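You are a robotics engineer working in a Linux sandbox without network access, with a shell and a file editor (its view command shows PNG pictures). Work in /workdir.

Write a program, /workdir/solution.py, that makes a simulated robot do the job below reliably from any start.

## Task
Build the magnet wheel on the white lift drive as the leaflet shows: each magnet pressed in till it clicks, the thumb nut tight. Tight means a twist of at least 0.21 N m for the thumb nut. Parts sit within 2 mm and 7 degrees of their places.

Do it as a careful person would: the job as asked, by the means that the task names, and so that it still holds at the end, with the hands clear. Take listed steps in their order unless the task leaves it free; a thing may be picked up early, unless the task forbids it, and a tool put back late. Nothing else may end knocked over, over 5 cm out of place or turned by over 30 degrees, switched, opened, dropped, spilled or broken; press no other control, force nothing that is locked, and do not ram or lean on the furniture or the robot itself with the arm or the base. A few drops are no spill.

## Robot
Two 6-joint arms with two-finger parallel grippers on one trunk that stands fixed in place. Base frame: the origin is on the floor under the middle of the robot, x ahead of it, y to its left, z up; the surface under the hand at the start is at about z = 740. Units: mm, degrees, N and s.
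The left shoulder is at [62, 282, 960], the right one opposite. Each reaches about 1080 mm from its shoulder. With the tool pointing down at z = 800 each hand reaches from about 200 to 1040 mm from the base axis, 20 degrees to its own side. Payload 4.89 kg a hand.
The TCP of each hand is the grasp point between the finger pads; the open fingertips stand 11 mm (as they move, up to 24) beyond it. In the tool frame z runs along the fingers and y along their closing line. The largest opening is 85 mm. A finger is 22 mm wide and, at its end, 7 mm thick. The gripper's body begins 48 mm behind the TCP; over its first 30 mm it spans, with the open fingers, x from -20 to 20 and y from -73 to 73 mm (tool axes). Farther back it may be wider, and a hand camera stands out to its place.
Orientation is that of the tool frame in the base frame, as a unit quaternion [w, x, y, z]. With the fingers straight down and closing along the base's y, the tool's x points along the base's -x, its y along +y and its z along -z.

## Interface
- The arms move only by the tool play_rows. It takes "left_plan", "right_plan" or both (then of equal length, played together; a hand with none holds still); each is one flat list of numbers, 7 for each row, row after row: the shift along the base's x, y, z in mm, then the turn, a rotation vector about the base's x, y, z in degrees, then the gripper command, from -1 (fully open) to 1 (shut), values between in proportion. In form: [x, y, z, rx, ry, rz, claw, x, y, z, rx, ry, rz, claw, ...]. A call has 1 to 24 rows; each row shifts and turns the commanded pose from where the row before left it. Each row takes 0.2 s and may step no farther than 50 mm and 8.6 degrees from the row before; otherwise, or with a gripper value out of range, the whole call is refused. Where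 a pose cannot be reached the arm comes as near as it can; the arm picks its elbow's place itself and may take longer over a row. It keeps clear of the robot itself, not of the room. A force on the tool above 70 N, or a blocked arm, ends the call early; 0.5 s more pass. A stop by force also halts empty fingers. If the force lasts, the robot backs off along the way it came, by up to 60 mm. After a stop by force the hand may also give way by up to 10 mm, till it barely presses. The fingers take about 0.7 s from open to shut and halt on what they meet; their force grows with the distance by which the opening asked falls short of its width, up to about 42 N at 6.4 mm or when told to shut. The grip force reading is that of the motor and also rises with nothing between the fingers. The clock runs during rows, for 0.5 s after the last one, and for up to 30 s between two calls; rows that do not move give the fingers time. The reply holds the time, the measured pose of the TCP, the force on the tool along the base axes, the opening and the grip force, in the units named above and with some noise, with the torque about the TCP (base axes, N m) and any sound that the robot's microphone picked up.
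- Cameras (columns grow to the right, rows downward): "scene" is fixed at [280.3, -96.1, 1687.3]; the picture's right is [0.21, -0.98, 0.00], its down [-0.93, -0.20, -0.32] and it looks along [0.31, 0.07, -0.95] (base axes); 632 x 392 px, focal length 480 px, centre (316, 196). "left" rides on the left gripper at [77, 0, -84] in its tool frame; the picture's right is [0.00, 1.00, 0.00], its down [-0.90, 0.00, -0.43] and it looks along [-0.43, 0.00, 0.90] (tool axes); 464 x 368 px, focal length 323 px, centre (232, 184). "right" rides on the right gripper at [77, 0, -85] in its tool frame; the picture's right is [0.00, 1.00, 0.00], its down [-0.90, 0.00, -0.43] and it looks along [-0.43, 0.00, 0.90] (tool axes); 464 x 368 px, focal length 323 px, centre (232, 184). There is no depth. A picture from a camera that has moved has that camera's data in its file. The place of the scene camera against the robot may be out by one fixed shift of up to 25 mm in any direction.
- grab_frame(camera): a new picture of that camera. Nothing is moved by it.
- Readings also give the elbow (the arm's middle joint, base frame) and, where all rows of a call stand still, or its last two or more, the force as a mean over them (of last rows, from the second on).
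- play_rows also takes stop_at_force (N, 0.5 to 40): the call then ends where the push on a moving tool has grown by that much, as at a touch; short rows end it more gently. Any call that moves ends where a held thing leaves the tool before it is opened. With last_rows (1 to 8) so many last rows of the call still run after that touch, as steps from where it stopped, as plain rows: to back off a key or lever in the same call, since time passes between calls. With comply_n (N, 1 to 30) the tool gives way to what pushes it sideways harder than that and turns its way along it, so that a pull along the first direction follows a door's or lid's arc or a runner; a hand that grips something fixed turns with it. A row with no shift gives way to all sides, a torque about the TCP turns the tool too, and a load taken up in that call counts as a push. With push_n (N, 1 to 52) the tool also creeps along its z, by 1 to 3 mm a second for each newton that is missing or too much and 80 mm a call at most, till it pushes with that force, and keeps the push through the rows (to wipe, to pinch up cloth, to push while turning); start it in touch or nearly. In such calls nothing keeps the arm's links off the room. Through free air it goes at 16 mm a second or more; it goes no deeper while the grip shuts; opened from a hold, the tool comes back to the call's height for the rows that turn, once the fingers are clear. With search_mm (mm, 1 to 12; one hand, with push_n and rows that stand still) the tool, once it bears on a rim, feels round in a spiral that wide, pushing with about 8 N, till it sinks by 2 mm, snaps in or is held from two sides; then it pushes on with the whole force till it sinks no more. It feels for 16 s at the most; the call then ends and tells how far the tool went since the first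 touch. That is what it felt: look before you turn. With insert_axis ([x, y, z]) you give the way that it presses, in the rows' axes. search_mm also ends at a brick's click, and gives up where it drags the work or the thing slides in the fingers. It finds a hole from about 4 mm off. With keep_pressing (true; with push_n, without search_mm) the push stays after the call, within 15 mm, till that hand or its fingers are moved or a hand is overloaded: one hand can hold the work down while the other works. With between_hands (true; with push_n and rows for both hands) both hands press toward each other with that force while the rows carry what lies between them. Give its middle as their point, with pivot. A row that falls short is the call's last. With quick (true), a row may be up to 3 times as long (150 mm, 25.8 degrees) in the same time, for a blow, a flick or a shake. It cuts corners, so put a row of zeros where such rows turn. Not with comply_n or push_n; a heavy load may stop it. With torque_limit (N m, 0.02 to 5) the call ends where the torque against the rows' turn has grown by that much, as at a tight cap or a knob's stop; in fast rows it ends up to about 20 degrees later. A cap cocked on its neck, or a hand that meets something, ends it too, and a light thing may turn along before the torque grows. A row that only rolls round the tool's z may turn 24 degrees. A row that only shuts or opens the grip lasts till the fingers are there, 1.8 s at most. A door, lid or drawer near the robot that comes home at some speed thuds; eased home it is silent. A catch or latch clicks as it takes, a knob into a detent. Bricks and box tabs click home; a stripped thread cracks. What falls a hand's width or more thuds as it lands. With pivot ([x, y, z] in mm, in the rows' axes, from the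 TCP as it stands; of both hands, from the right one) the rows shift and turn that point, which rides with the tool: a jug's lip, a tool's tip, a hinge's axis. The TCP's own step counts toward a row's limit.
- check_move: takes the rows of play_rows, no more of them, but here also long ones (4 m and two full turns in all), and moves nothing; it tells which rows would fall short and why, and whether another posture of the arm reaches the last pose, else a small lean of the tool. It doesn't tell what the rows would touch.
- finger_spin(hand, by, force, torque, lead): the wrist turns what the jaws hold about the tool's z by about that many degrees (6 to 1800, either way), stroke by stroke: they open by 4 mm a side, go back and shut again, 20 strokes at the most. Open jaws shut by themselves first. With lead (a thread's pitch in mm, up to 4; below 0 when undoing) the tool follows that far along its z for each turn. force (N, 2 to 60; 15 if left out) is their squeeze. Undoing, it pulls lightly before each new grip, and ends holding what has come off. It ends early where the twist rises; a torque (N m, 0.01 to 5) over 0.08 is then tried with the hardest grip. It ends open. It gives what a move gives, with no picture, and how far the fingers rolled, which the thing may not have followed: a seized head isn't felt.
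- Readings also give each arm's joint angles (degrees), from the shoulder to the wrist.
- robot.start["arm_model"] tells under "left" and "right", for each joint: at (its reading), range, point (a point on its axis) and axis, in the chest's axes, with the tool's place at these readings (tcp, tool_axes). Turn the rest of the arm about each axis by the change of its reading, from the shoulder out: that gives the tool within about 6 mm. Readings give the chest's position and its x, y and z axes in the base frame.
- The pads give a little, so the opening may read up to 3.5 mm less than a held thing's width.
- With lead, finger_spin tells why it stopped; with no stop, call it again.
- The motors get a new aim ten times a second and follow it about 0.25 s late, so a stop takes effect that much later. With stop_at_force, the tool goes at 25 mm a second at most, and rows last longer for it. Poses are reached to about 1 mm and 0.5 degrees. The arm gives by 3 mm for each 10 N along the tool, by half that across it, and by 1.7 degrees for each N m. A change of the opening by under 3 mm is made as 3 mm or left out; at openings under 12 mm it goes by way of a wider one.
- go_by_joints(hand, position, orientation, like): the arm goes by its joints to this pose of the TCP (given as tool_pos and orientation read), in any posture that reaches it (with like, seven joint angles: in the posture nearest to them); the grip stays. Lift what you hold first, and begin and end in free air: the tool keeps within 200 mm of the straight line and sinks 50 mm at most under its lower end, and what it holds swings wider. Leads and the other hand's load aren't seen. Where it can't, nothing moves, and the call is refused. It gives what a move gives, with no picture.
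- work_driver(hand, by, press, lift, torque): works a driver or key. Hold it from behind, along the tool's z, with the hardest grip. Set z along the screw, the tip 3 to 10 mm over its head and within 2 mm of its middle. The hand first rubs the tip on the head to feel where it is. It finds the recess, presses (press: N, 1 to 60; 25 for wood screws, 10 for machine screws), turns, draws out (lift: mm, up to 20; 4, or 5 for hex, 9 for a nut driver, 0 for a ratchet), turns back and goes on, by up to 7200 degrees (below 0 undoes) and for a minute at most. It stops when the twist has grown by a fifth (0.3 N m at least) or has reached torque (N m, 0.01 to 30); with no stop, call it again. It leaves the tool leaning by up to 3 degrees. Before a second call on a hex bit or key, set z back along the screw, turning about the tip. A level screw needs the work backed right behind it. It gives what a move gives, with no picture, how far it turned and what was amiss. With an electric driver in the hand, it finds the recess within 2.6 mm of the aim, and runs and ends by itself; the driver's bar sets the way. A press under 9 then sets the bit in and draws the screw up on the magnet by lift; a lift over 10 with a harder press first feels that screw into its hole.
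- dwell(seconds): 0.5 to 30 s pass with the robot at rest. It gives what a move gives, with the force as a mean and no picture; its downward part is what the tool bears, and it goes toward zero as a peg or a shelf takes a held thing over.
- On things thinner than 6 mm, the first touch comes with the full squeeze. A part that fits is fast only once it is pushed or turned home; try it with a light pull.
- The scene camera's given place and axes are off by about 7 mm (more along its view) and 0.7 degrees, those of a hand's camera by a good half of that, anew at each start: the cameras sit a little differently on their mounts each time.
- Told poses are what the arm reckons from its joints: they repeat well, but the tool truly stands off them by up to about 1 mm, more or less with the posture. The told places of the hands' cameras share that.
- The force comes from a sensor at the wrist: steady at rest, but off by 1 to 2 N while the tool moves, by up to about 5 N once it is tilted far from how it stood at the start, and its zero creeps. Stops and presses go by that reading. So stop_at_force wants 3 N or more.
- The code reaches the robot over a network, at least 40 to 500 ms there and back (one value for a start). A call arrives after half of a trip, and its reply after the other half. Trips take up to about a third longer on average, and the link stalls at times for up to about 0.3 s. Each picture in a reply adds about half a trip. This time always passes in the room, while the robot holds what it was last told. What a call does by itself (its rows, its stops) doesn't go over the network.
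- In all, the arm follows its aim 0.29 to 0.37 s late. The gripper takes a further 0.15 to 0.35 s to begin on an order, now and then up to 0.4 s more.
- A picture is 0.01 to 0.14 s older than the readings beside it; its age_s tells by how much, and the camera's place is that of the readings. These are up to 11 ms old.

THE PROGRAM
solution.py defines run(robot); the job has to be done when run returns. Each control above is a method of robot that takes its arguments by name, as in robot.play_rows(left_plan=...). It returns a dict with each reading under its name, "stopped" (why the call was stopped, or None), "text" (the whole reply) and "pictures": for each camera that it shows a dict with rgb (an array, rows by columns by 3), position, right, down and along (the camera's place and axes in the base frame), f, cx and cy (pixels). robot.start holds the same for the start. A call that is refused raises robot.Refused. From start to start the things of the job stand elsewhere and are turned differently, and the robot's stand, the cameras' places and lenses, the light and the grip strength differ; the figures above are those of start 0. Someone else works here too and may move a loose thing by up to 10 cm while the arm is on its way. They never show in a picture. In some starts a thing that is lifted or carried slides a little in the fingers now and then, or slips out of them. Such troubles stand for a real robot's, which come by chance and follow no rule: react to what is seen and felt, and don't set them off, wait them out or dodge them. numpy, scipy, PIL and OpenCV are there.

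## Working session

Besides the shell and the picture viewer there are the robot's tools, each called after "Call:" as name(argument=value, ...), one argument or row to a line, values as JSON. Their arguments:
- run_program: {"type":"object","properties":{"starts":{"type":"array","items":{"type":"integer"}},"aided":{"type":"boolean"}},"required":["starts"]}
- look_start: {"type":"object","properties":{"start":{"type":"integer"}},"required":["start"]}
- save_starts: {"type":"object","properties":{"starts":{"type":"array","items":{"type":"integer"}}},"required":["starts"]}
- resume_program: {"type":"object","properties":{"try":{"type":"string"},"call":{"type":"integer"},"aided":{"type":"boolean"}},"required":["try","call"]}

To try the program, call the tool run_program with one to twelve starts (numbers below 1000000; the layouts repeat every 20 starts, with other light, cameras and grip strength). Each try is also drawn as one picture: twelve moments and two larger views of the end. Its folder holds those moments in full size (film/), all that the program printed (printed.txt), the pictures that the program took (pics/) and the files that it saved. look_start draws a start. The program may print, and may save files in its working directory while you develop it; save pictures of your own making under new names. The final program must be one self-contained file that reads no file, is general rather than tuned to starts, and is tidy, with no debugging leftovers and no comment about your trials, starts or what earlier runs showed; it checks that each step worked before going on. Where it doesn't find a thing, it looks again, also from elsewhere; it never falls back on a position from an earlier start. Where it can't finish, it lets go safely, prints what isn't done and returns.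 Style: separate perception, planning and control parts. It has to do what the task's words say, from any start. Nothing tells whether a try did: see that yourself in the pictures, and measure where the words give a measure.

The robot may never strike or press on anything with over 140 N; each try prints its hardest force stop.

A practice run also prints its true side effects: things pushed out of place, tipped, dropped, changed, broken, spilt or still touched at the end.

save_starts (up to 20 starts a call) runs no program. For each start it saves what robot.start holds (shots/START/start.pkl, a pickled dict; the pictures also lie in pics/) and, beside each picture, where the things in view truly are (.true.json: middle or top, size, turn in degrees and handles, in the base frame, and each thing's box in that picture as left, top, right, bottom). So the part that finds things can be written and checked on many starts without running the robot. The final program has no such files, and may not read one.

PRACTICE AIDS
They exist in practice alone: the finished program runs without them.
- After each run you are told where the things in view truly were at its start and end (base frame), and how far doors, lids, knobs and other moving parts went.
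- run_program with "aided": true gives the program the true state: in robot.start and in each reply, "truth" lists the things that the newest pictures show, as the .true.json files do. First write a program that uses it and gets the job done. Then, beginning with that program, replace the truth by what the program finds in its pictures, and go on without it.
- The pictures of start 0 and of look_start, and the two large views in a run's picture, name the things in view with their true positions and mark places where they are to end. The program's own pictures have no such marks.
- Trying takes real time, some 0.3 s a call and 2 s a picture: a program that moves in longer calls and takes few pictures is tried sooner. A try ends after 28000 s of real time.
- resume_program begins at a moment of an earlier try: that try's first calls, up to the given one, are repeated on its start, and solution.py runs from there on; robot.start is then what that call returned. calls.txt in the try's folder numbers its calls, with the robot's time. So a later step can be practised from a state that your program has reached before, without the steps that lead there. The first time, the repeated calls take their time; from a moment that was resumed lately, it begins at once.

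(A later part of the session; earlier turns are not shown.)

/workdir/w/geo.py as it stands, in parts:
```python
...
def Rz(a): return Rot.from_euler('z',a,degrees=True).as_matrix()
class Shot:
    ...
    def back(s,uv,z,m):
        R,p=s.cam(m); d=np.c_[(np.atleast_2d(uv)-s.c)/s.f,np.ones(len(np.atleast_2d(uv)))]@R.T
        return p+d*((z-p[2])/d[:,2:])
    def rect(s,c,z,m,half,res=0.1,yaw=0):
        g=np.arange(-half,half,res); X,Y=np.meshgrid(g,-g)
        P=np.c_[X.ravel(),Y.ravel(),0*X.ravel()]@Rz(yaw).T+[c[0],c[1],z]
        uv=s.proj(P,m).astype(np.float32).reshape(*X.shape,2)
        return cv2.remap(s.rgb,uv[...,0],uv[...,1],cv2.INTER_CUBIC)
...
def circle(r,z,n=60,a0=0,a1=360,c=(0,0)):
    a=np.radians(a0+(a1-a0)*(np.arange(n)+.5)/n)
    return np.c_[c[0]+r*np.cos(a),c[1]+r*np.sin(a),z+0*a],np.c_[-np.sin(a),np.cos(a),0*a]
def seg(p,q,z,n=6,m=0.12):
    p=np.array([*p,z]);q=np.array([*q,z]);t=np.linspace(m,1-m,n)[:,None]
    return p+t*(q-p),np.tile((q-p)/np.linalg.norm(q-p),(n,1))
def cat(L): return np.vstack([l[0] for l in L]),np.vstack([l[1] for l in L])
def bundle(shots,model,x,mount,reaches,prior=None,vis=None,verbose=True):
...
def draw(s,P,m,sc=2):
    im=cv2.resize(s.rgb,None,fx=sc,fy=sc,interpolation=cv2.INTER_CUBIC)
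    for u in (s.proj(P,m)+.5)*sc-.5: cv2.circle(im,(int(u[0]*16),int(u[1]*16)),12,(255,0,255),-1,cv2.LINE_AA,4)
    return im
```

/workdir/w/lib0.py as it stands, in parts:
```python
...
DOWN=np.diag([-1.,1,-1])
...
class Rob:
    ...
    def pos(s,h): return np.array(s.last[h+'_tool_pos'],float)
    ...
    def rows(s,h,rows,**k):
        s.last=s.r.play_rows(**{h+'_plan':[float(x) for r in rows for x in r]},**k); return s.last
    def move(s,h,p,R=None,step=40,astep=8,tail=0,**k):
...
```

View /workdir/w/m2.png

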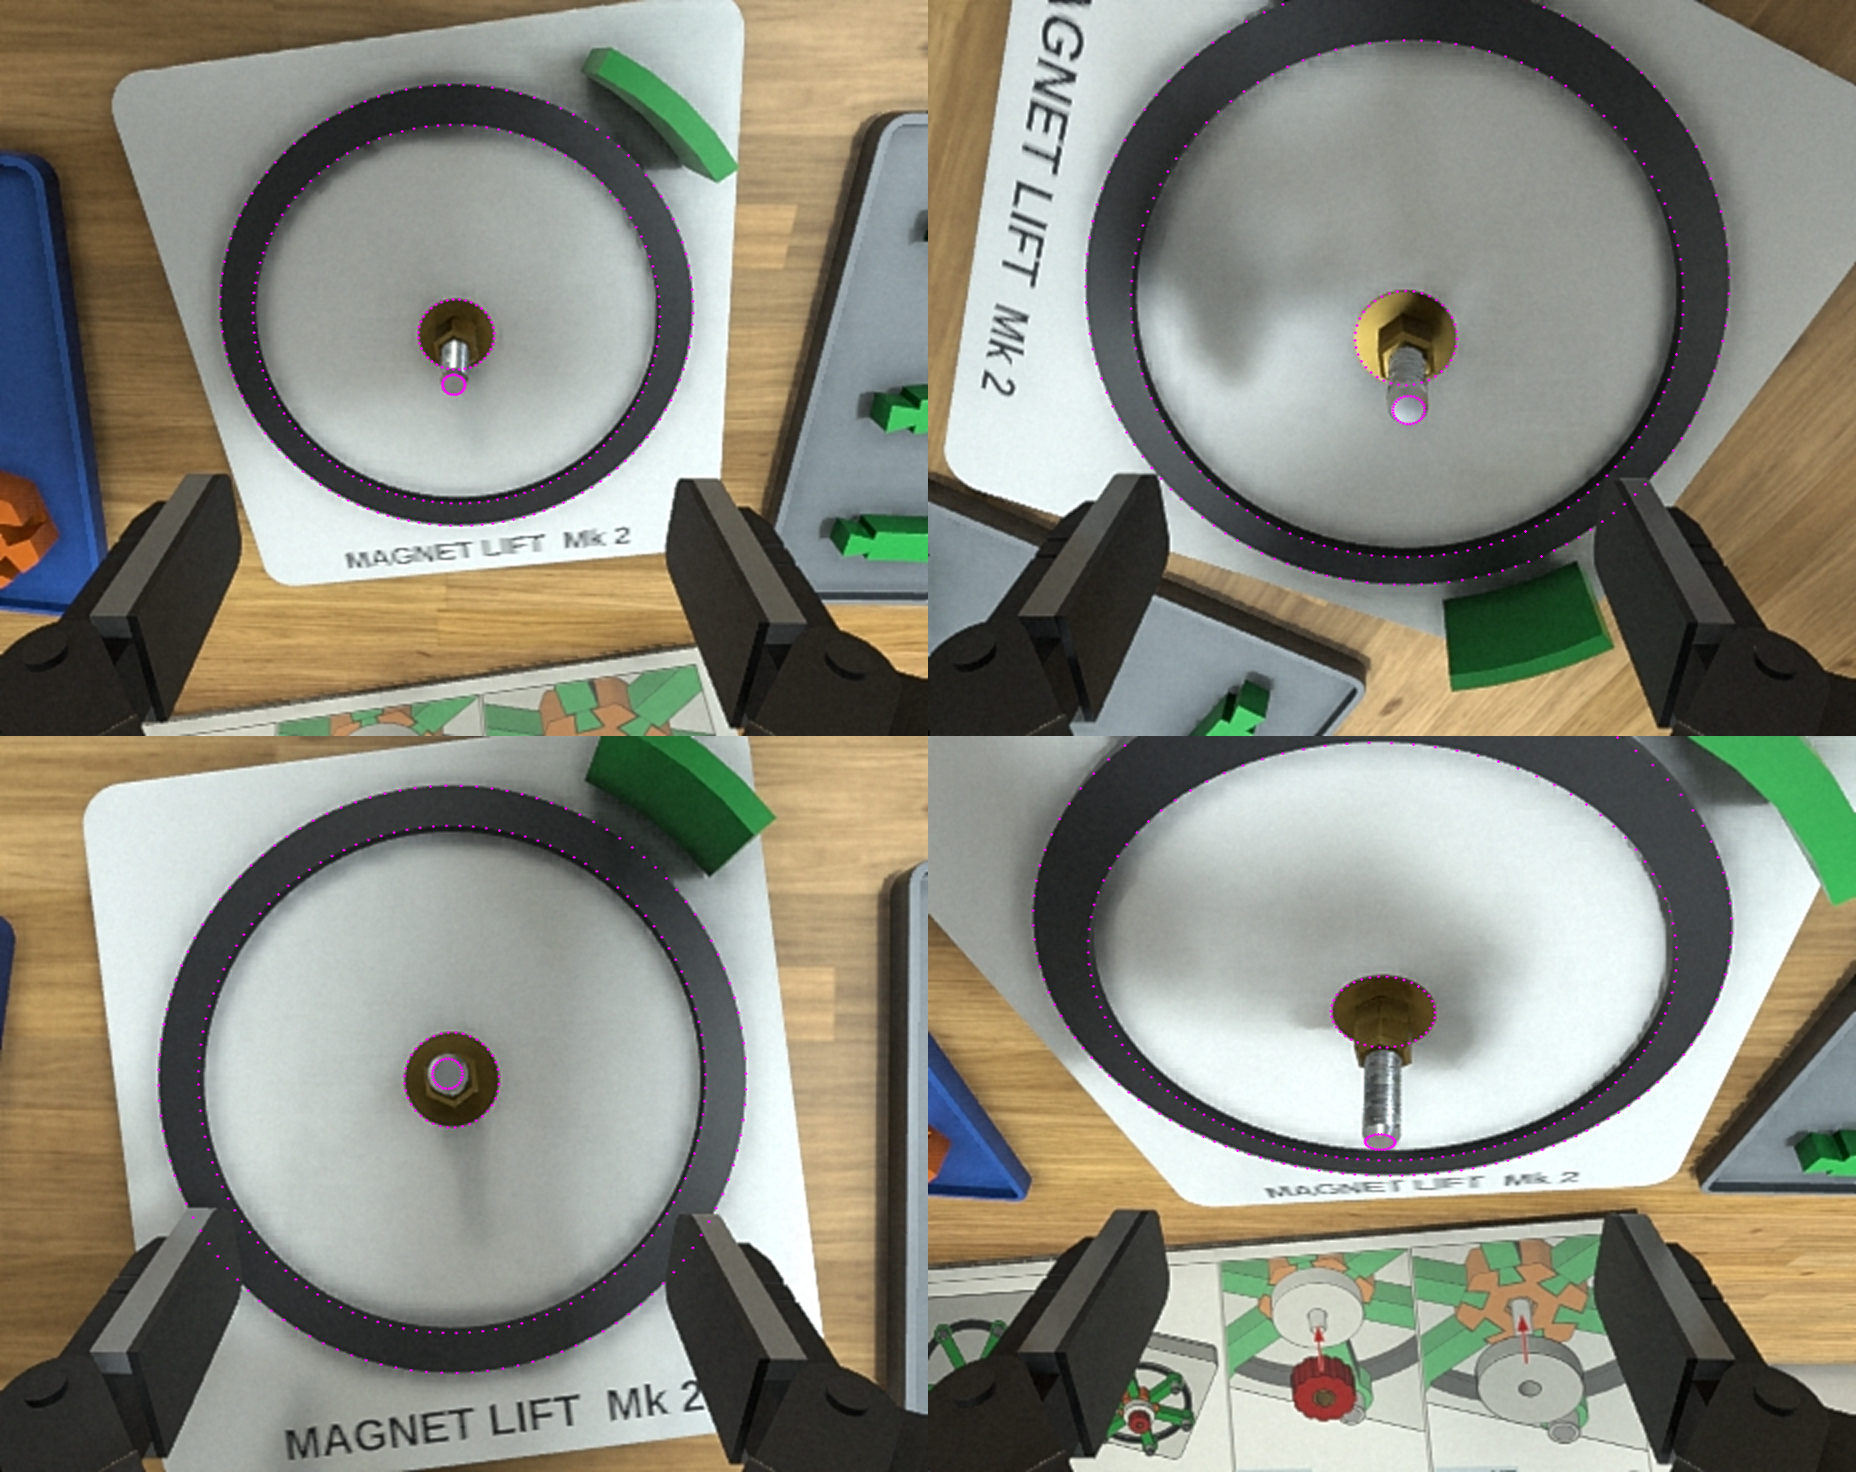

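```bash
cd /workdir/w; cat > g2.py <<'E'
from geo import *
S=[Shot(f'../runs/004_start0/dv{k}.pkl') for k in range(18)]
x0=np.load('x_drive.npy'); m=x0[9:15]
def model(x):
    P,T=cat([circle(x0[3],0,120),circle(x0[4],0,120),circle(x0[5],x0[6],40),circle(x0[7],x0[8],30)])
    return P+x[:3],T
def vis(s,P,T,x):
    out=np.c_[T[:,1],-T[:,0]]; d=((s.p-P)[:,:2]*out).sum(1); v=np.ones(len(P),bool)
    v[:120]=d[:120]<0; v[120:240]=d[120:240]>0
    return v
for s in S:
    x,obs=bundle([s],model,x0[:3].copy(),lambda x,s:m,[3,2,2],None,vis,False); print(s.name[-8:],x-x0[:3],s.last['left_joint angles'],s.p-np.array(s.last['left_tool_pos']))
A=[Shot(f'../runs/004_start0/av{k}.pkl') for k in range(8)]
H=[Shot(f'../runs/004_start0/hv{k}.pkl') for k in range(11)]
def grid(im,half,res):
    for k in range(-int(half//5),int(half//5)+1):
        p=int(round((half+5*k)/res)); col=(255,255,255) if k else (255,0,0)
        im[p:p+1,::6]=col; im[::6,p:p+1]=col
    return im
a=grid(A[1].rect((605,208),754.3,m,35,0.08,95),35,0.08)
b=grid(H[1].rect((664,-174),759,np.zeros(6),35,0.08,7),35,0.08)
Image.fromarray(np.hstack([a,b])).save('m1.png')
F=[Shot(f'../runs/004_start0/fing{k}.pkl') for k in (85,60,40,20,0)]
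Image.fromarray(np.vstack([np.hstack([cv2.resize(F[k].rgb[200:],None,fx=2,fy=2,interpolation=cv2.INTER_CUBIC) for k in ks]) for ks in ((0,2),(3,4))])).save('m2.png')
E
python3 g2.py
```

```text
/dv0.pkl [-0.07  -0.046 -0.121] [26.0, 29.6, 0.0, 94.5, 124.1, 89.9, 25.9] [-77.6  -0.2  83.5]
/dv1.pkl [0.08  0.008 0.078] [25.0, 36.0, 0.0, 92.4, 128.4, 89.9, 24.9] [-77.5   0.   83.4]
/dv2.pkl [-0.06   0.067 -0.278] [26.2, 30.0, 0.0, 93.6, 123.4, 89.9, 86.4] [-38.5 -67.2  83.5]
/dv3.pkl [ 0.125  0.138 -0.031] [23.9, 33.8, 0.0, 96.2, 130.0, 90.1, 84.0] [-38.9 -67.4  83.5]
/dv4.pkl [-0.111 -0.158 -0.107] [26.2, 30.6, 0.0, 93.0, 123.5, 90.2, 146.0] [ 37.3 -67.5  83.4]
/dv5.pkl [ 0.07  -0.002 -0.099] [24.6, 31.6, 0.0, 100.1, 131.9, 89.8, 144.8] [ 38.2 -66.7  83.6]
/dv6.pkl [-0.139 -0.116 -0.137] [25.1, 30.9, 0.0, 95.8, 126.7, 89.8, 175.4] [ 66.4 -38.2  83.4]
/dv7.pkl [ 0.126 -0.008  0.194] [25.0, 30.9, 0.0, 96.0, 126.9, 89.7, 175.2] [ 66.3 -38.1  83.6]
/dv8.pkl [ 0.201 -0.274  0.006] [25.5, 29.5, 0.0, 94.7, 124.4, 89.7, -34.8] [-38.8  66.9  83. ]
/dv9.pkl [-0.176  0.159  0.221] [27.1, 36.3, 0.0, 91.8, 128.1, 90.2, -32.7] [-39.4  65.8  83.8]
dv10.pkl [-0.161  0.017  0.298] [25.4, 30.0, 0.0, 93.8, 123.7, 89.9, -94.7] [37.9 66.1 83.4]
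dv11.pkl [ 0.037 -0.073 -0.041] [27.9, 34.3, 0.0, 95.4, 129.6, 89.9, -92.2] [38.2 66.2 83.4]
dv12.pkl [0.082 0.092 0.067] [25.5, 30.1, 0.0, 93.7, 124.1, 89.9, -124.1] [65.3 38.9 83.4]
dv13.pkl [0.111 0.294 0.071] [27.7, 33.1, 0.0, 97.5, 130.6, 90.3, -122.4] [66.  37.9 83.9]
dv14.pkl [-0.086  0.02   0.004] [21.3, 47.0, 0.0, 69.4, 92.5, 81.0, 19.2] [-33.6  -0.1 108.3]
dv15.pkl [-0.124  0.155  0.02 ] [31.7, 32.6, 0.0, 112.3, 171.3, 105.4, 28.2] [-109.5   -0.2   33.6]
dv16.pkl [ 0.105 -0.022 -0.334] [33.6, 44.1, 0.0, 75.8, 105.3, 110.5, 36.2] [-76.9 -36.4  75.5]
dv17.pkl [0.121 0.04  0.087] [14.8, 32.0, 0.0, 105.7, 144.7, 65.8, 16.3] [-77.4  35.6  75.2]
```

View /workdir/w/m1.png

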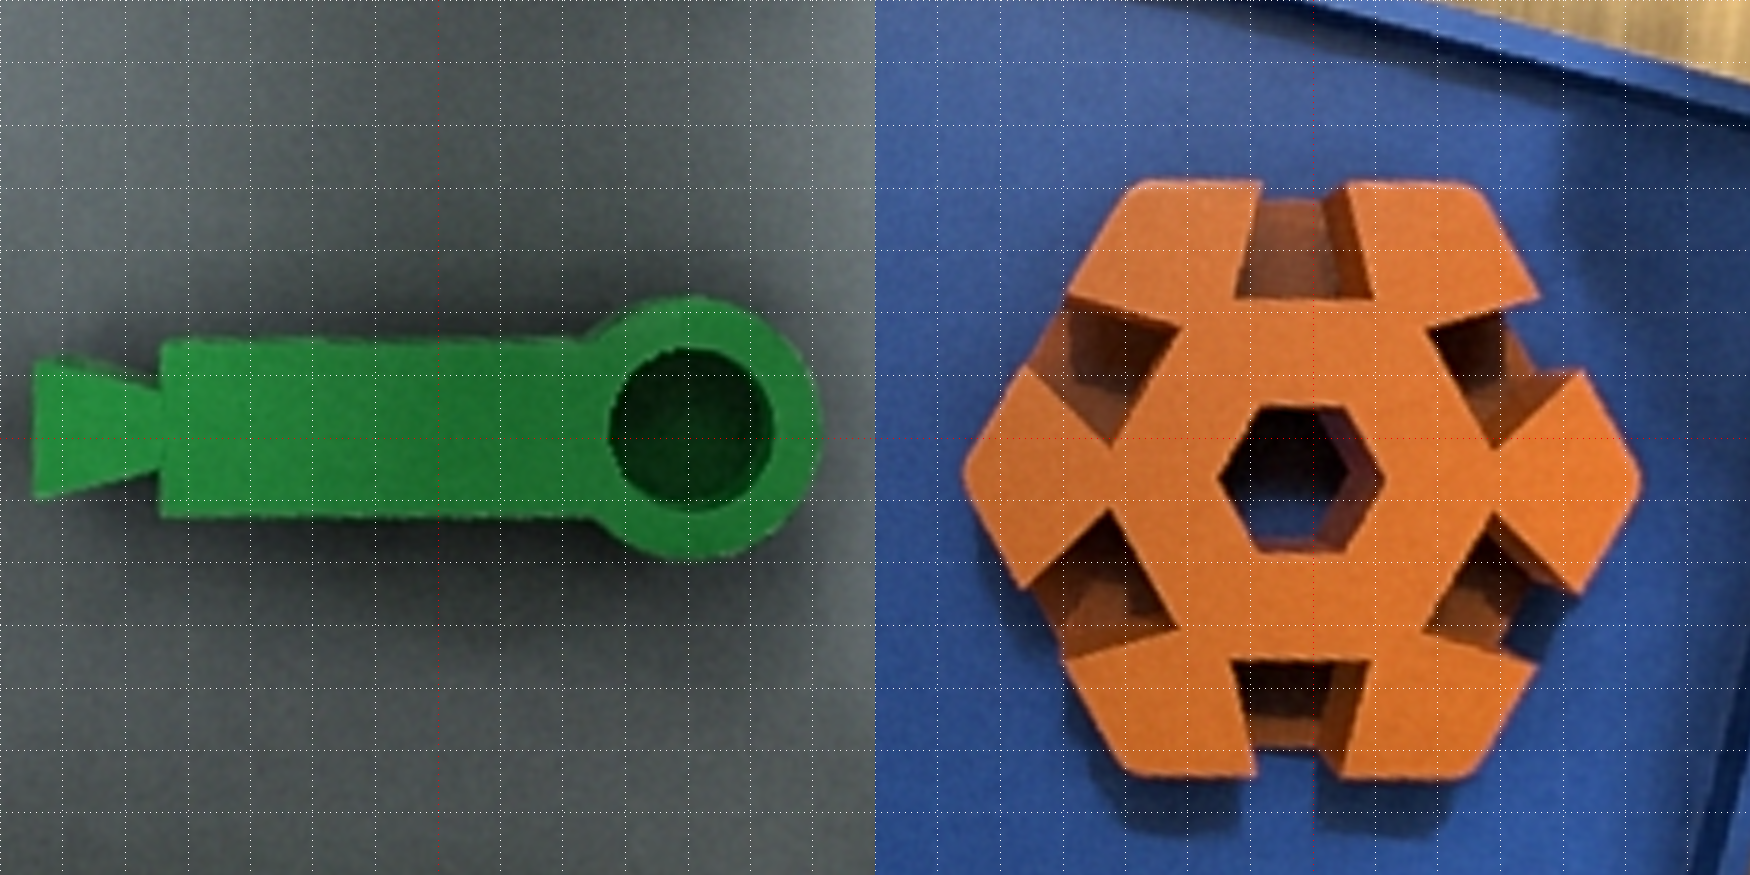

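View /workdir/w/m2.png

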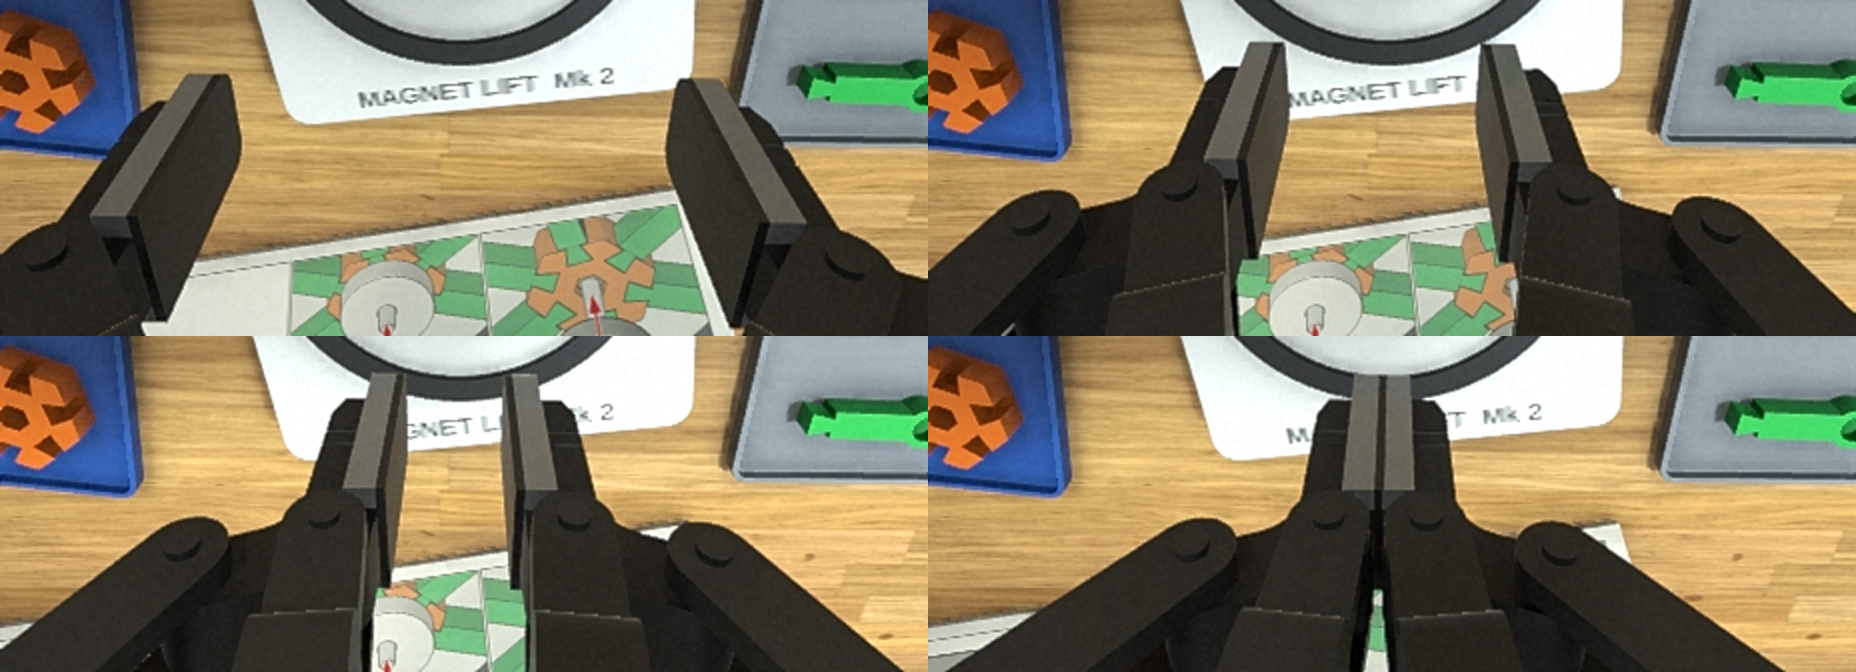

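```bash
cd /workdir/w; cat > g3.py <<'E'
from geo import *
x0=np.load('x_drive.npy'); m=x0[9:15]
A=[Shot(f'../runs/004_start0/av{k}.pkl') for k in range(8)]
H=[Shot(f'../runs/004_start0/hv{k}.pkl') for k in range(11)]
def place(L,x):
    P,T=cat(L); R=Rz(x[3]); return P@R.T+x[:3],T@R.T
def arm(x):
    tip,tw,sh,nw,bw,ro,ri=x[4:11]   # origin socket centre
    L=[seg((tip,tw),(tip,-tw),0),seg((tip,-tw),(sh,-nw),0),seg((sh,nw),(tip,tw),0),seg((sh,-nw),(sh,-bw),0,3,.3),seg((sh,bw),(sh,nw),0,3,.3),
       seg((sh,-bw),(-8,-bw),0,15),seg((-8,bw),(sh,bw),0,15),circle(ro,0,40,-130,130),circle(ri,0,30,360,0)]
    P,T=place(L,x); T[-30:]*=-1; return P,T
def vis(s,P,T,x):
    out=np.c_[T[:,1],-T[:,0]]; return ((s.p-P)[:,:2]*out).sum(1)<0
x=np.r_[602.6,228,754.3,95,-52.5,5.3,-42.5,3.2,7,10.5,6.6]
x,obs=bundle(A,arm,x,lambda x,s:m,[5,3,2,2],None,vis); print('arm',x)
a=draw(A[2],arm(x)[0],m)
def hub(x):
    f,mw,ri,iw,hx=x[4:9]; L=[]
    for k in range(6):
        R=Rz(60*k)
        for p,q in (((f,-12.5),(f,-mw)),((f,-mw),(ri,-iw)),((ri,-iw),(ri,iw)),((ri,iw),(f,mw)),((f,mw),(f,12.5)),((hx,hx*.577),(hx,-hx*.577))):
            P,T=seg(p,q,0); L.append((P@R.T,T@R.T))
    return place(L,x)
x=np.r_[663.6,-177.3,759,37,25,3.6,15,5.7,6.2,0,0,5,0,0,0]
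def prior(x): return np.r_[x[9:12]/10,x[12:15]/2,(x[2]-759)*10]
# coarse: per view positions
xs=[]
for s in H[:8]:
    top=(s.rgb[...,0]>1.4*s.rgb[...,1])&(s.rgb[...,0]>150)&(s.rgb[...,2]<0.4*s.rgb[...,0])
    n,lab,st,ce=cv2.connectedComponentsWithStats(top.astype(np.uint8)); k=1+st[1:,4].argmax()
    v,u=np.nonzero(lab==k); xs.append(np.c_[u,v].astype(float))
def res(y):
    return np.concatenate([(lambda Q:(Q.max(0)+Q.min(0))[:2]/2)(s.back(uv,759,np.r_[y[2:5],0,0,0]))-y[:2] for s,uv in zip(H,xs)])
y=least_squares(res,[664,-174,0,0,0.]).x; print(y)
x[:2]=y[:2]; x[9:12]=y[2:]
x,obs=bundle(H[:8],hub,x,lambda x,s:x[9:],[6,4,3,2,2],prior,vis); print('hub',x)
mr=x[9:].copy(); np.save('mr.npy',mr)
b=draw(H[2],hub(x)[0],mr)
def rnd(x): return place([circle(x[3],0,60),circle(x[4],0,30)],np.r_[x[:3],0])
x,obs=bundle(H[8:],rnd,np.r_[655,-250,754,22,4.3],lambda x,s:mr,[5,3,2,2]); print('disc',x)
P1=rnd(x)[0]
x,obs=bundle(H[8:],rnd,np.r_[646,-317,758,5.5,3.5],lambda x,s:mr,[4,3,2,2]); print('nut',x)
c=draw(H[8],np.vstack([P1,rnd(x)[0]]),mr)
d=H[8].rect(x[:2],758,mr,23.2,0.05)[96:-96]
Image.fromarray(np.vstack([np.hstack([a,b]),np.hstack([c,d])])).save('m1.png')
E
python3 g3.py
```

```text
med [0.152 0.165 0.149 0.202 0.177 0.146 0.635 0.256]
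arm [602.528 228.202 754.117  95.051 -52.731   5.784 -42.607   3.293   7.006  10.465   6.506]
[ 663.941 -174.225    0.227    0.877  118.687]
med [0.139 0.231 0.112 0.153 0.122 0.099 0.122 0.104]
hub [ 663.574 -175.721  758.677   36.638   24.562    3.313   14.89     5.726    5.963    1.424    0.692   -3.195    0.267    0.105   -0.195]
med [0.152 0.193 0.165]
disc [ 653.808 -251.5    754.019   21.462    4.207]
med [0.128 0.233 0.247]
nut [ 645.283 -317.745  758.027    3.885    3.878]
```

View /workdir/w/m1.png

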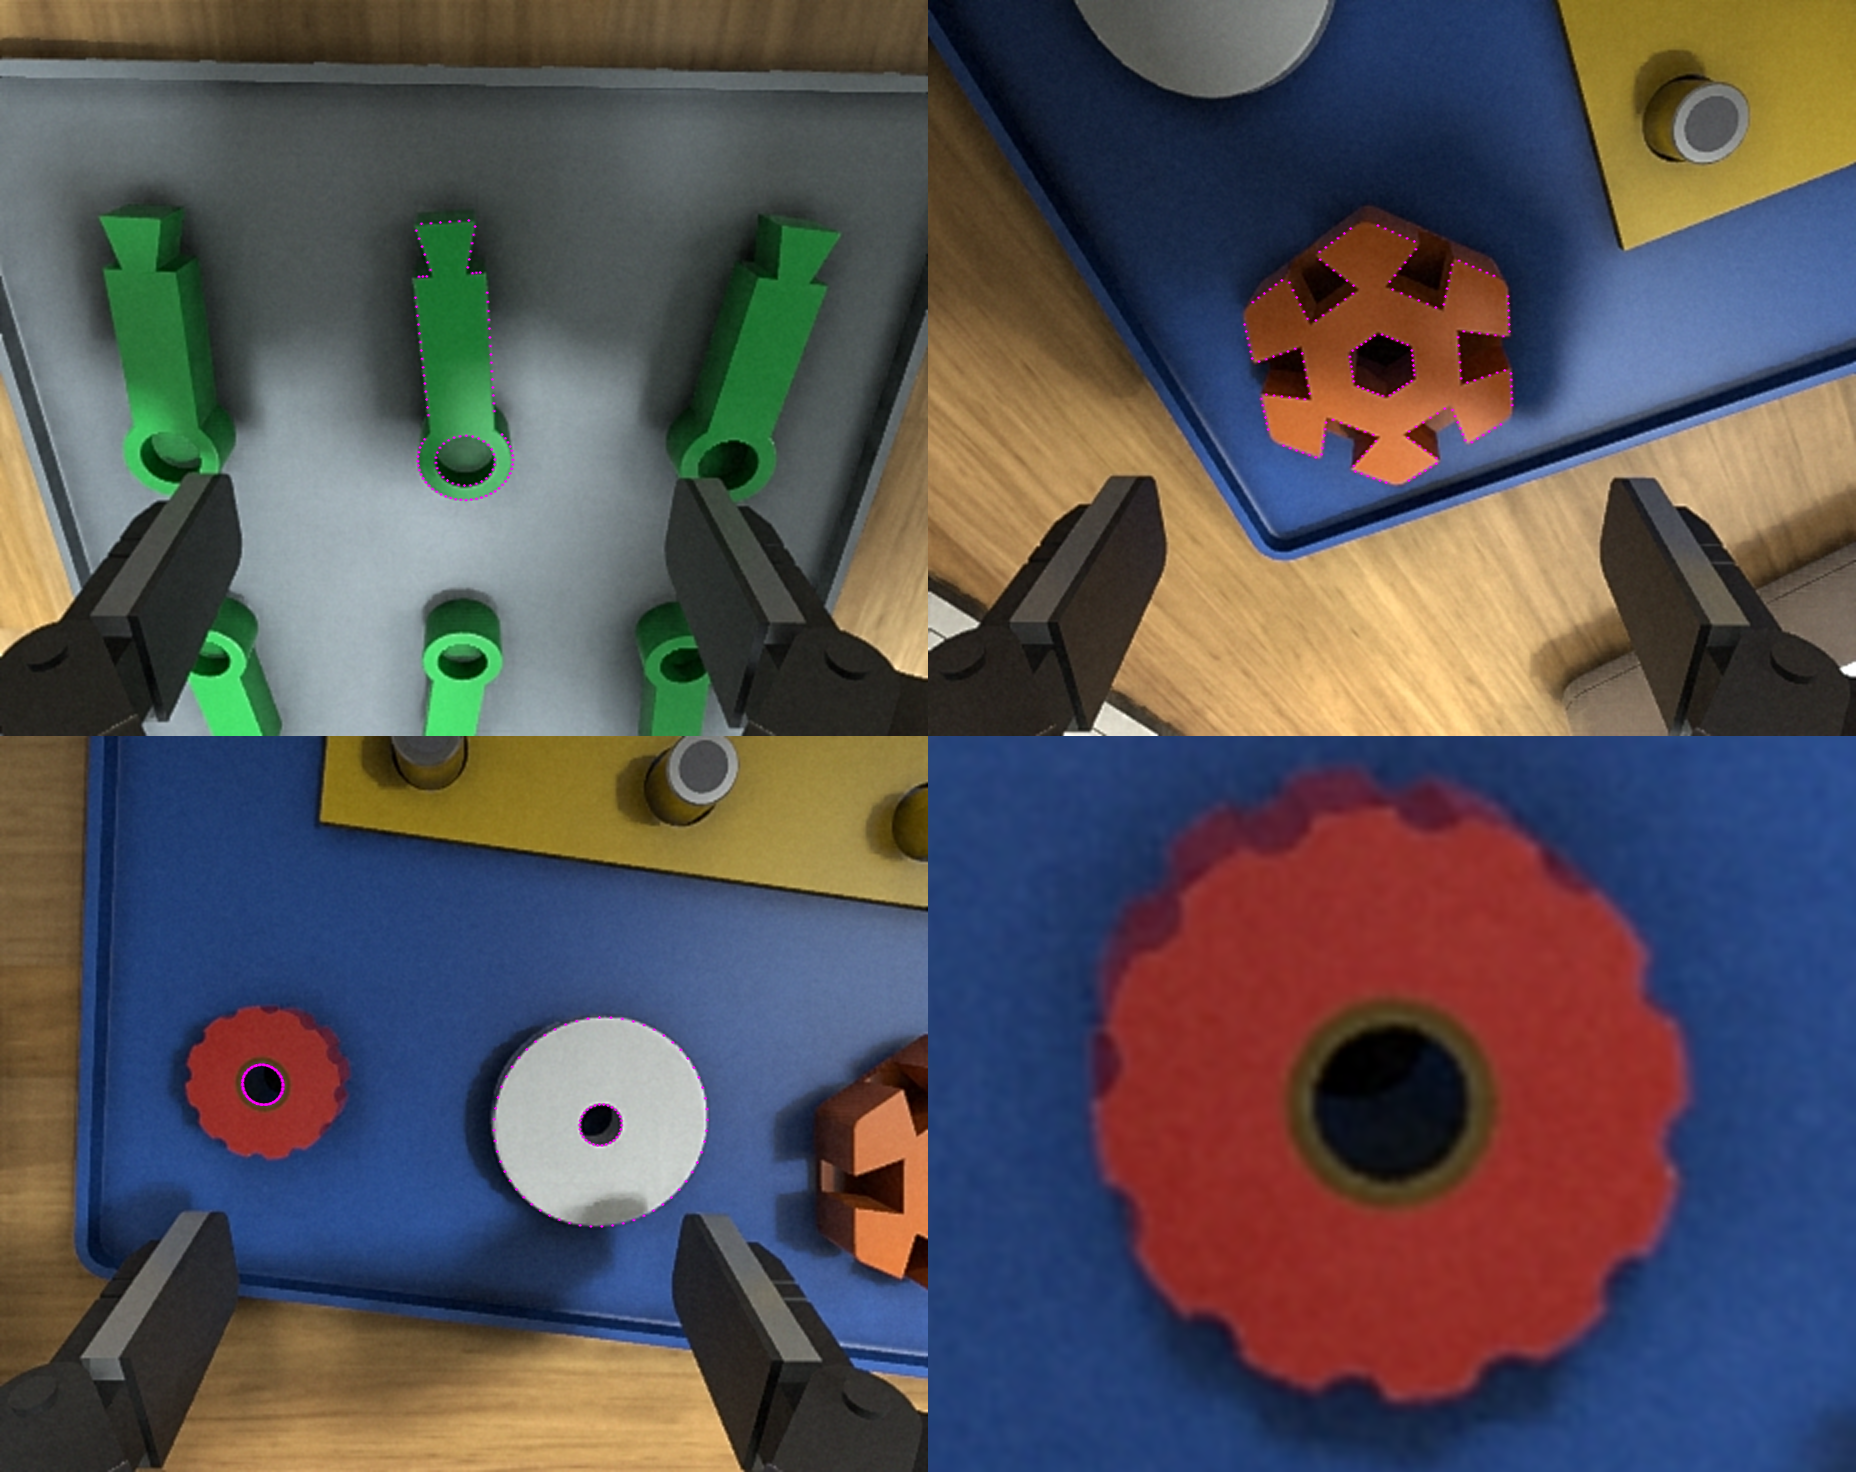

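```bash
cd /workdir; cat > w/e4.py <<'E'
def run(robot):
    r=Rob(robot); h='left'
    r.move(h,[560,300,1026],DOWN); r.move(h,[576,21,900],DOWN,tail=2)
    out=[]
    c=np.zeros(6)
    def st(d,tag,n=1,**k):
        nonlocal c
        d=np.array(d,float); c=c+d
        r.rows(h,[[*(d/n),-1]]*n,**k)
        e=Rot.from_matrix(r.R(h)@DOWN.T).as_euler('xyz',degrees=True)
        print(tag,c,r.pos(h),r.pos(h)-c[:3]-[576,21,900],e,r.last['left_joint angles'])
    for i in range(20): st([0.15,0,0,0,0,0],'x')
    for i in range(20): st([0,0.15,0,0,0,0],'y')
    for i in range(12): st([0,0.15,-2,0,0,0],'yz')
    for i in range(12): st([0.15,0,-2,0,0,0],'xz')
    for i in range(10): st([0,0,0,0.15,0,0],'rx')
    for i in range(10): st([0,0.15,0,0,0,0],'ysf',stop_at_force=10)
E
cat w/lib0.py w/e4.py > solution.py
```

```text
(no output)
```

Call:
run_program(
  starts=[0],
  aided=true,
)

```text
start 0: the program ran to its end; ended at 79 s after 86 calls; force stops 0; side effects: none; picture: runs/006_start0/film.png
truly, at the start (base frame, mm): lift drive middle [576.0, 21.0, 772.0], turned 98.0 degrees; wheel hub middle [664.0, -174.0, 751.0], turned -83.0 degrees; wheel arm middle [543.0, 312.0, 750.0], turned -86.0 degrees; wheel arm middle [543.0, 208.0, 750.0], turned 84.0 degrees; wheel arm middle [605.0, 312.0, 750.0], turned -96.0 degrees; wheel arm middle [605.0, 208.0, 750.0], turned 95.0 degrees; wheel arm middle [667.0, 312.0, 750.0], turned -82.0 degrees; wheel arm middle [667.0, 208.0, 750.0], turned 88.0 degrees; clamp disc middle [655.0, -250.0, 749.0], turned -97.0 degrees; pot magnet middle [548.0, -180.0, 751.0], turned 83.0 degrees; pot magnet middle [542.0, -230.0, 751.0], turned 83.0 degrees; pot magnet middle [536.0, -279.0, 751.0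], turned 83.0 degrees; pot magnet middle [594.0, -186.0, 751.0], turned 83.0 degrees; pot magnet middle [588.0, -235.0, 751.0], turned 83.0 degrees; pot magnet middle [582.0, -285.0, 751.0], turned 83.0 degrees; thumb nut middle [646.0, -317.0, 751.0], turned 83.0 degrees
truly, at the end (base frame, mm): lift drive middle [576.0, 21.0, 772.0], turned 98.0 degrees; wheel hub middle [664.0, -174.0, 751.0], turned -83.0 degrees; wheel arm middle [543.0, 312.0, 750.0], turned -86.0 degrees; wheel arm middle [543.0, 208.0, 750.0], turned 84.0 degrees; wheel arm middle [605.0, 312.0, 750.0], turned -96.0 degrees; wheel arm middle [605.0, 208.0, 750.0], turned 95.0 degrees; wheel arm middle [667.0, 312.0, 750.0], turned -82.0 degrees; wheel arm middle [667.0, 208.0, 750.0], turned 88.0 degrees; clamp disc middle [655.0, -250.0, 749.0], turned -97.0 degrees; pot magnet middle [548.0, -180.0, 751.0], turned 83.0 degrees; pot magnet middle [542.0, -230.0, 751.0], turned 83.0 degrees; pot magnet middle [536.0, -279.0, 751.0], turned 83.0 degrees; pot magnet middle [594.0, -186.0, 751.0], turned 83.0 degrees; pot magnet middle [588.0, -235.0, 751.0], turned 83.0 degrees; pot magnet middle [582.0, -285.0, 751.0], turned 83.0 degrees; thumb nut middle [646.0, -317.0, 751.0], turned 83.0 degrees
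.1] [-0.9 -1.9  0.1] [0.46 0.23 0.12] [25.6, 31.5, 0.0, 93.9, 125.1, 90.3, 25.7]
rx [  4.8   4.8 -48.    0.6   0.    0. ] [579.9  23.9 852.1] [-0.9 -1.9  0.1] [0.46 0.23 0.12] [25.6, 31.5, 0.0, 93.9, 125.1, 90.3, 25.6]
rx [  4.8    4.8  -48.     0.75   0.     0.  ] [579.8  23.9 852.1] [-1.  -1.9  0.1] [1.03 0.34 0.12] [25.7, 31.7, 0.0, 93.6, 124.6, 90.7, 25.8]
rx [  4.8   4.8 -48.    0.9   0.    0. ] [579.9  23.8 852.1] [-0.9 -2.   0.1] [1.03 0.34 0.12] [25.7, 31.7, 0.0, 93.6, 124.6, 90.7, 25.8]
rx [  4.8    4.8  -48.     1.05   0.     0.  ] [579.9  23.8 852.1] [-0.9 -2.   0.1] [1.03 0.34 0.12] [25.7, 31.7, 0.0, 93.6, 124.6, 90.7, 25.8]
rx [  4.8   4.8 -48.    1.2   0.    0. ] [579.9  23.8 852.1] [-0.9 -2.   0.1] [1.38 0.46 0.12] [25.9, 31.8, 0.0, 93.3, 124.1, 91.1, 26.0]
rx [  4.8    4.8  -48.     1.35   0.     0.  ] [579.9  23.7 852.1] [-0.9 -2.1  0.1] [1.38 0.46 0.12] [25.9, 31.8, 0.0, 93.3, 124.1, 91.1, 26.0]
rx [  4.8   4.8 -48.    1.5   0.    0. ] [579.9  23.7 852.2] [-0.9 -2.1  0.2] [1.38 0.46 0.12] [25.9, 31.8, 0.0, 93.3, 124.1, 91.1, 26.0]
ysf [  4.8    4.95 -48.     1.5    0.     0.  ] [579.9  23.7 852.1] [-0.9  -2.25  0.1 ] [1.38 0.46 0.12] [25.9, 31.8, 0.0, 93.3, 124.1, 91.1, 26.0]
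ysf [  4.8   5.1 -48.    1.5   0.    0. ] [579.6  24.8 852.2] [-1.2 -1.3  0.2] [1.38 0.46 0.12] [25.8, 31.7, 0.0, 93.4, 124.2, 91.1, 25.9]
ysf [  4.8    5.25 -48.     1.5    0.     0.  ] [579.6  24.8 852.2] [-1.2  -1.45  0.2 ] [1.38 0.46 0.12] [25.8, 31.7, 0.0, 93.4, 124.2, 91.1, 25.9]
ysf [  4.8   5.4 -48.    1.5   0.    0. ] [579.6  24.8 852.2] [-1.2 -1.6  0.2] [1.38 0.46 0.12] [25.8, 31.7, 0.0, 93.4, 124.2, 91.1, 25.9]
ysf [  4.8    5.55 -48.     1.5    0.     0.  ] [579.6  24.8 852.2] [-1.2  -1.75  0.2 ] [1.38 0.46 0.12] [25.8, 31.7, 0.0, 93.4, 124.2, 91.1, 25.9]
ysf [  4.8   5.7 -48.    1.5   0.    0. ] [579.6  24.8 852.2] [-1.2 -1.9  0.2] [1.38 0.46 0.12] [25.8, 31.7, 0.0, 93.4, 124.2, 91.1, 25.9]
ysf [  4.8    5.85 -48.     1.5    0.     0.  ] [579.6  24.8 852.2] [-1.2  -2.05  0.2 ] [1.38 0.46 0.12] [25.8, 31.7, 0.0, 93.4, 124.2, 91.1, 25.9]
ysf [  4.8   6.  -48.    1.5   0.    0. ] [579.6  24.8 852.2] [-1.2 -2.2  0.2] [1.38 0.46 0.12] [25.8, 31.7, 0.0, 93.4, 124.2, 91.1, 25.9]
ysf [  4.8    6.15 -48.     1.5    0.     0.  ] [579.6  24.8 852.2] [-1.2  -2.35  0.2 ] [1.38 0.46 0.12] [25.8, 31.7, 0.0, 93.4, 124.2, 91.1, 25.9]
ysf [  4.8   6.3 -48.    1.5   0.    0. ] [579.6  24.8 852.2] [-1.2 -2.5  0.2] [1.38 0.46 0.12] [25.8, 31.7, 0.0, 93.4, 124.2, 91.1, 25.9]
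```

```bash
cd /workdir; cat runs/006_start0/printed.txt | sed 's/  */ /g' | awk -F'[' '{print $1 "[" $2 "[" $3 "[" $5 "[" substr($6,1,22)}' | head -64
```

```text
x [0.15 0. 0. 0. 0. 0. ] [576.7 21.7 899.8] [0. 0.11 0.11] [25.8, 27.8, 0.0, 91.9,
x [0.3 0. 0. 0. 0. 0. ] [576.6 21.7 899.7] [0. 0.11 0.11] [25.8, 27.8, 0.0, 91.9,
x [0.45 0. 0. 0. 0. 0. ] [576.6 21.7 899.8] [0. 0.11 0.11] [25.8, 27.8, 0.0, 91.9,
x [0.6 0. 0. 0. 0. 0. ] [576.6 21.7 899.8] [0. 0.11 0.11] [25.8, 27.8, 0.0, 91.9,
x [0.75 0. 0. 0. 0. 0. ] [577.5 20.8 899.8] [0. 0.11 0.11] [25.8, 27.9, 0.0, 91.7,
x [0.9 0. 0. 0. 0. 0. ] [577.5 20.9 900. ] [0. 0.11 0.11] [25.8, 27.9, 0.0, 91.7,
x [1.05 0. 0. 0. 0. 0. ] [577.5 20.9 899.9] [0. 0.11 0.11] [25.8, 27.9, 0.0, 91.7,
x [1.2 0. 0. 0. 0. 0. ] [577.5 20.9 899.9] [0. 0.11 0.11] [25.8, 27.9, 0.0, 91.7,
x [1.35 0. 0. 0. 0. 0. ] [577.5 20.9 899.9] [0. 0.11 0.11] [25.8, 27.9, 0.0, 91.7,
x [1.5 0. 0. 0. 0. 0. ] [577.5 20.9 899.9] [0. 0.11 0.11] [25.8, 27.9, 0.0, 91.7,
x [1.65 0. 0. 0. 0. 0. ] [577.5 20.9 899.9] [0. 0.11 0.11] [25.8, 27.9, 0.0, 91.7,
x [1.8 0. 0. 0. 0. 0. ] [577.5 20.9 899.9] [0. 0.11 0.11] [25.8, 27.9, 0.0, 91.7,
x [1.95 0. 0. 0. 0. 0. ] [578.6 20.9 899.9] [0. 0.11 0.11] [25.7, 28.0, 0.0, 91.5,
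x [2.1 0. 0. 0. 0. 0. ] [578.6 20.9 899.9] [0. 0.11 0.11] [25.7, 28.0, 0.0, 91.5,
x [2.25 0. 0. 0. 0. 0. ] [578.6 20.9 899.9] [0. 0.11 0.11] [25.7, 28.0, 0.0, 91.5,
x [2.4 0. 0. 0. 0. 0. ] [578.6 20.9 899.9] [0. 0.11 0.11] [25.7, 28.0, 0.0, 91.5,
x [2.55 0. 0. 0. 0. 0. ] [578.6 20.9 899.9] [0. 0.11 0.11] [25.7, 28.0, 0.0, 91.5,
x [2.7 0. 0. 0. 0. 0. ] [578.6 20.9 899.9] [0. 0.11 0.11] [25.7, 28.0, 0.0, 91.5,
x [2.85 0. 0. 0. 0. 0. ] [578.6 20.9 899.9] [0. 0.11 0.11] [25.7, 28.0, 0.0, 91.5,
x [3. 0. 0. 0. 0. 0.] [578.6 20.9 899.9] [0. 0.11 0.11] [25.7, 28.0, 0.0, 91.5,
y [3. 0.15 0. 0. 0. 0. ] [578.6 20.9 899.9] [0. 0.11 0.11] [25.7, 28.0, 0.0, 91.5,
y [3. 0.3 0. 0. 0. 0. ] [578.6 20.9 899.9] [0. 0.11 0.11] [25.7, 28.0, 0.0, 91.5,
y [3. 0.45 0. 0. 0. 0. ] [578.6 20.9 899.9] [0. 0.11 0.11] [25.7, 28.0, 0.0, 91.5,
y [3. 0.6 0. 0. 0. 0. ] [578.6 20.9 899.9] [0. 0.11 0.11] [25.7, 28.0, 0.0, 91.5,
y [3. 0.75 0. 0. 0. 0. ] [578.6 20.9 899.9] [0. 0.11 0.11] [25.7, 28.0, 0.0, 91.5,
y [3. 0.9 0. 0. 0. 0. ] [578.6 20.9 899.9] [0. 0.11 0.11] [25.7, 28.0, 0.0, 91.5,
y [3. 1.05 0. 0. 0. 0. ] [579.1 22.2 899.9] [0. 0.11 0.11] [25.6, 28.0, 0.0, 91.6,
y [3. 1.2 0. 0. 0. 0. ] [579. 22. 899.9] [0. 0.11 0.11] [25.6, 28.0, 0.0, 91.6,
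y [3. 1.35 0. 0. 0. 0. ] [579. 22. 899.9] [0. 0.11 0.11] [25.6, 28.0, 0.0, 91.6,
y [3. 1.5 0. 0. 0. 0. ] [579. 22. 899.9] [0. 0.11 0.11] [25.6, 28.0, 0.0, 91.6,
y [3. 1.65 0. 0. 0. 0. ] [579. 22. 899.9] [0. 0.11 0.11] [25.6, 28.0, 0.0, 91.6,
y [3. 1.8 0. 0. 0. 0. ] [579. 22. 899.9] [0. 0.11 0.11] [25.6, 28.0, 0.0, 91.6,
y [3. 1.95 0. 0. 0. 0. ] [579. 22. 899.9] [0. 0.11 0.11] [25.6, 28.0, 0.0, 91.6,
y [3. 2.1 0. 0. 0. 0. ] [579. 22. 899.9] [0. 0.11 0.11] [25.6, 28.0, 0.0, 91.6,
y [3. 2.25 0. 0. 0. 0. ] [578.9 23. 900. ] [0. 0.11 0.11] [25.6, 27.9, 0.0, 91.7,
y [3. 2.4 0. 0. 0. 0. ] [578.8 23. 900. ] [0. 0.11 0.11] [25.6, 27.9, 0.0, 91.7,
y [3. 2.55 0. 0. 0. 0. ] [578.8 23. 900. ] [0. 0.11 0.11] [25.6, 27.9, 0.0, 91.7,
y [3. 2.7 0. 0. 0. 0. ] [578.8 23. 900. ] [0. 0.11 0.11] [25.6, 27.9, 0.0, 91.7,
y [3. 2.85 0. 0. 0. 0. ] [578.8 23. 900. ] [0. 0.11 0.11] [25.6, 27.9, 0.0, 91.7,
y [3. 3. 0. 0. 0. 0.] [578.8 23. 900. ] [0. 0.11 0.11] [25.6, 27.9, 0.0, 91.7,
yz [ 3. 3.15 -2. 0. 0. 0. ] [578.8 23. 898.2] [0. 0.11 0.11] [25.6, 28.0, 0.0, 91.8,
yz [ 3. 3.3 -4. 0. 0. 0. ] [578.9 22.9 896.2] [0. 0.11 0.11] [25.6, 28.2, 0.0, 91.9,
yz [ 3. 3.45 -6. 0. 0. 0. ] [578.9 22.8 894.1] [0. 0.11 0.11] [25.6, 28.3, 0.0, 92.1,
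yz [ 3. 3.6 -8. 0. 0. 0. ] [578.8 23.8 891.9] [0. 0.11 0.11] [25.5, 28.3, 0.0, 92.3,
yz [ 3. 3.75 -10. 0. 0. 0. ] [578.6 24.1 889.9] [0. 0.11 0.11] [25.5, 28.5, 0.0, 92.5,
yz [ 3. 3.9 -12. 0. 0. 0. ] [578.6 24.1 887.8] [0. 0.11 0.11] [25.5, 28.6, 0.0, 92.6,
yz [ 3. 4.05 -14. 0. 0. 0. ] [578.6 24. 886. ] [0. 0.11 0.11] [25.5, 28.8, 0.0, 92.7,
yz [ 3. 4.2 -16. 0. 0. 0. ] [578.7 23.6 883.8] [0. 0.11 0.11] [25.5, 28.9, 0.0, 92.8,
yz [ 3. 4.35 -18. 0. 0. 0. ] [578.5 23.7 881.8] [0. 0.11 0.11] [25.5, 29.0, 0.0, 92.9,
yz [ 3. 4.5 -20. 0. 0. 0. ] [578.5 23.8 879.9] [0. 0.11 0.11] [25.5, 29.2, 0.0, 93.0,
yz [ 3. 4.65 -22. 0. 0. 0. ] [579.1 24.1 878. ] [0. 0.11 0.11] [25.5, 29.4, 0.0, 93.0,
yz [ 3. 4.8 -24. 0. 0. 0. ] [579. 24. 876.] [0. 0.11 0.11] [25.5, 29.5, 0.0, 93.2,
xz [ 3.15 4.8 -26. 0. 0. 0. ] [579.2 24. 873.9] [0. 0.11 0.11] [25.5, 29.7, 0.0, 93.3,
xz [ 3.3 4.8 -28. 0. 0. 0. ] [579.1 24.1 872.1] [0. 0.11 0.11] [25.5, 29.8, 0.0, 93.4,
xz [ 3.45 4.8 -30. 0. 0. 0. ] [579.3 23.9 869.8] [0. 0.11 0.11] [25.5, 30.0, 0.0, 93.5,
xz [ 3.6 4.8 -32. 0. 0. 0. ] [579.1 24.2 867.9] [0. 0.11 0.11] [25.5, 30.1, 0.0, 93.6,
xz [ 3.75 4.8 -34. 0. 0. 0. ] [579.3 24. 865.8] [0. 0.11 0.11] [25.5, 30.3, 0.0, 93.7,
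xz [ 3.9 4.8 -36. 0. 0. 0. ] [578.9 23.9 863.9] [0. 0.11 0.11] [25.5, 30.4, 0.0, 93.8,
xz [ 4.05 4.8 -38. 0. 0. 0. ] [579.5 24.1 862.1] [0. 0.11 0.11] [25.4, 30.6, 0.0, 93.8,
xz [ 4.2 4.8 -40. 0. 0. 0. ] [579.7 23.9 860. ] [0. 0.11 0.11] [25.5, 30.8, 0.0, 93.9,
xz [ 4.35 4.8 -42. 0. 0. 0. ] [579.7 23.9 858. ] [0. 0.11 0.11] [25.5, 30.9, 0.0, 94.0,
xz [ 4.5 4.8 -44. 0. 0. 0. ] [579.7 23.9 856. ] [0. 0.11 0.11] [25.5, 31.1, 0.0, 94.1,
xz [ 4.65 4.8 -46. 0. 0. 0. ] [579.6 23.9 853.7] [0. 0.11 0.11] [25.5, 31.2, 0.0, 94.2,
xz [ 4.8 4.8 -48. 0. 0. 0. ] [579.6 23.9 852. ] [0. 0.11 0.11] [25.5, 31.4, 0.0, 94.3,
```

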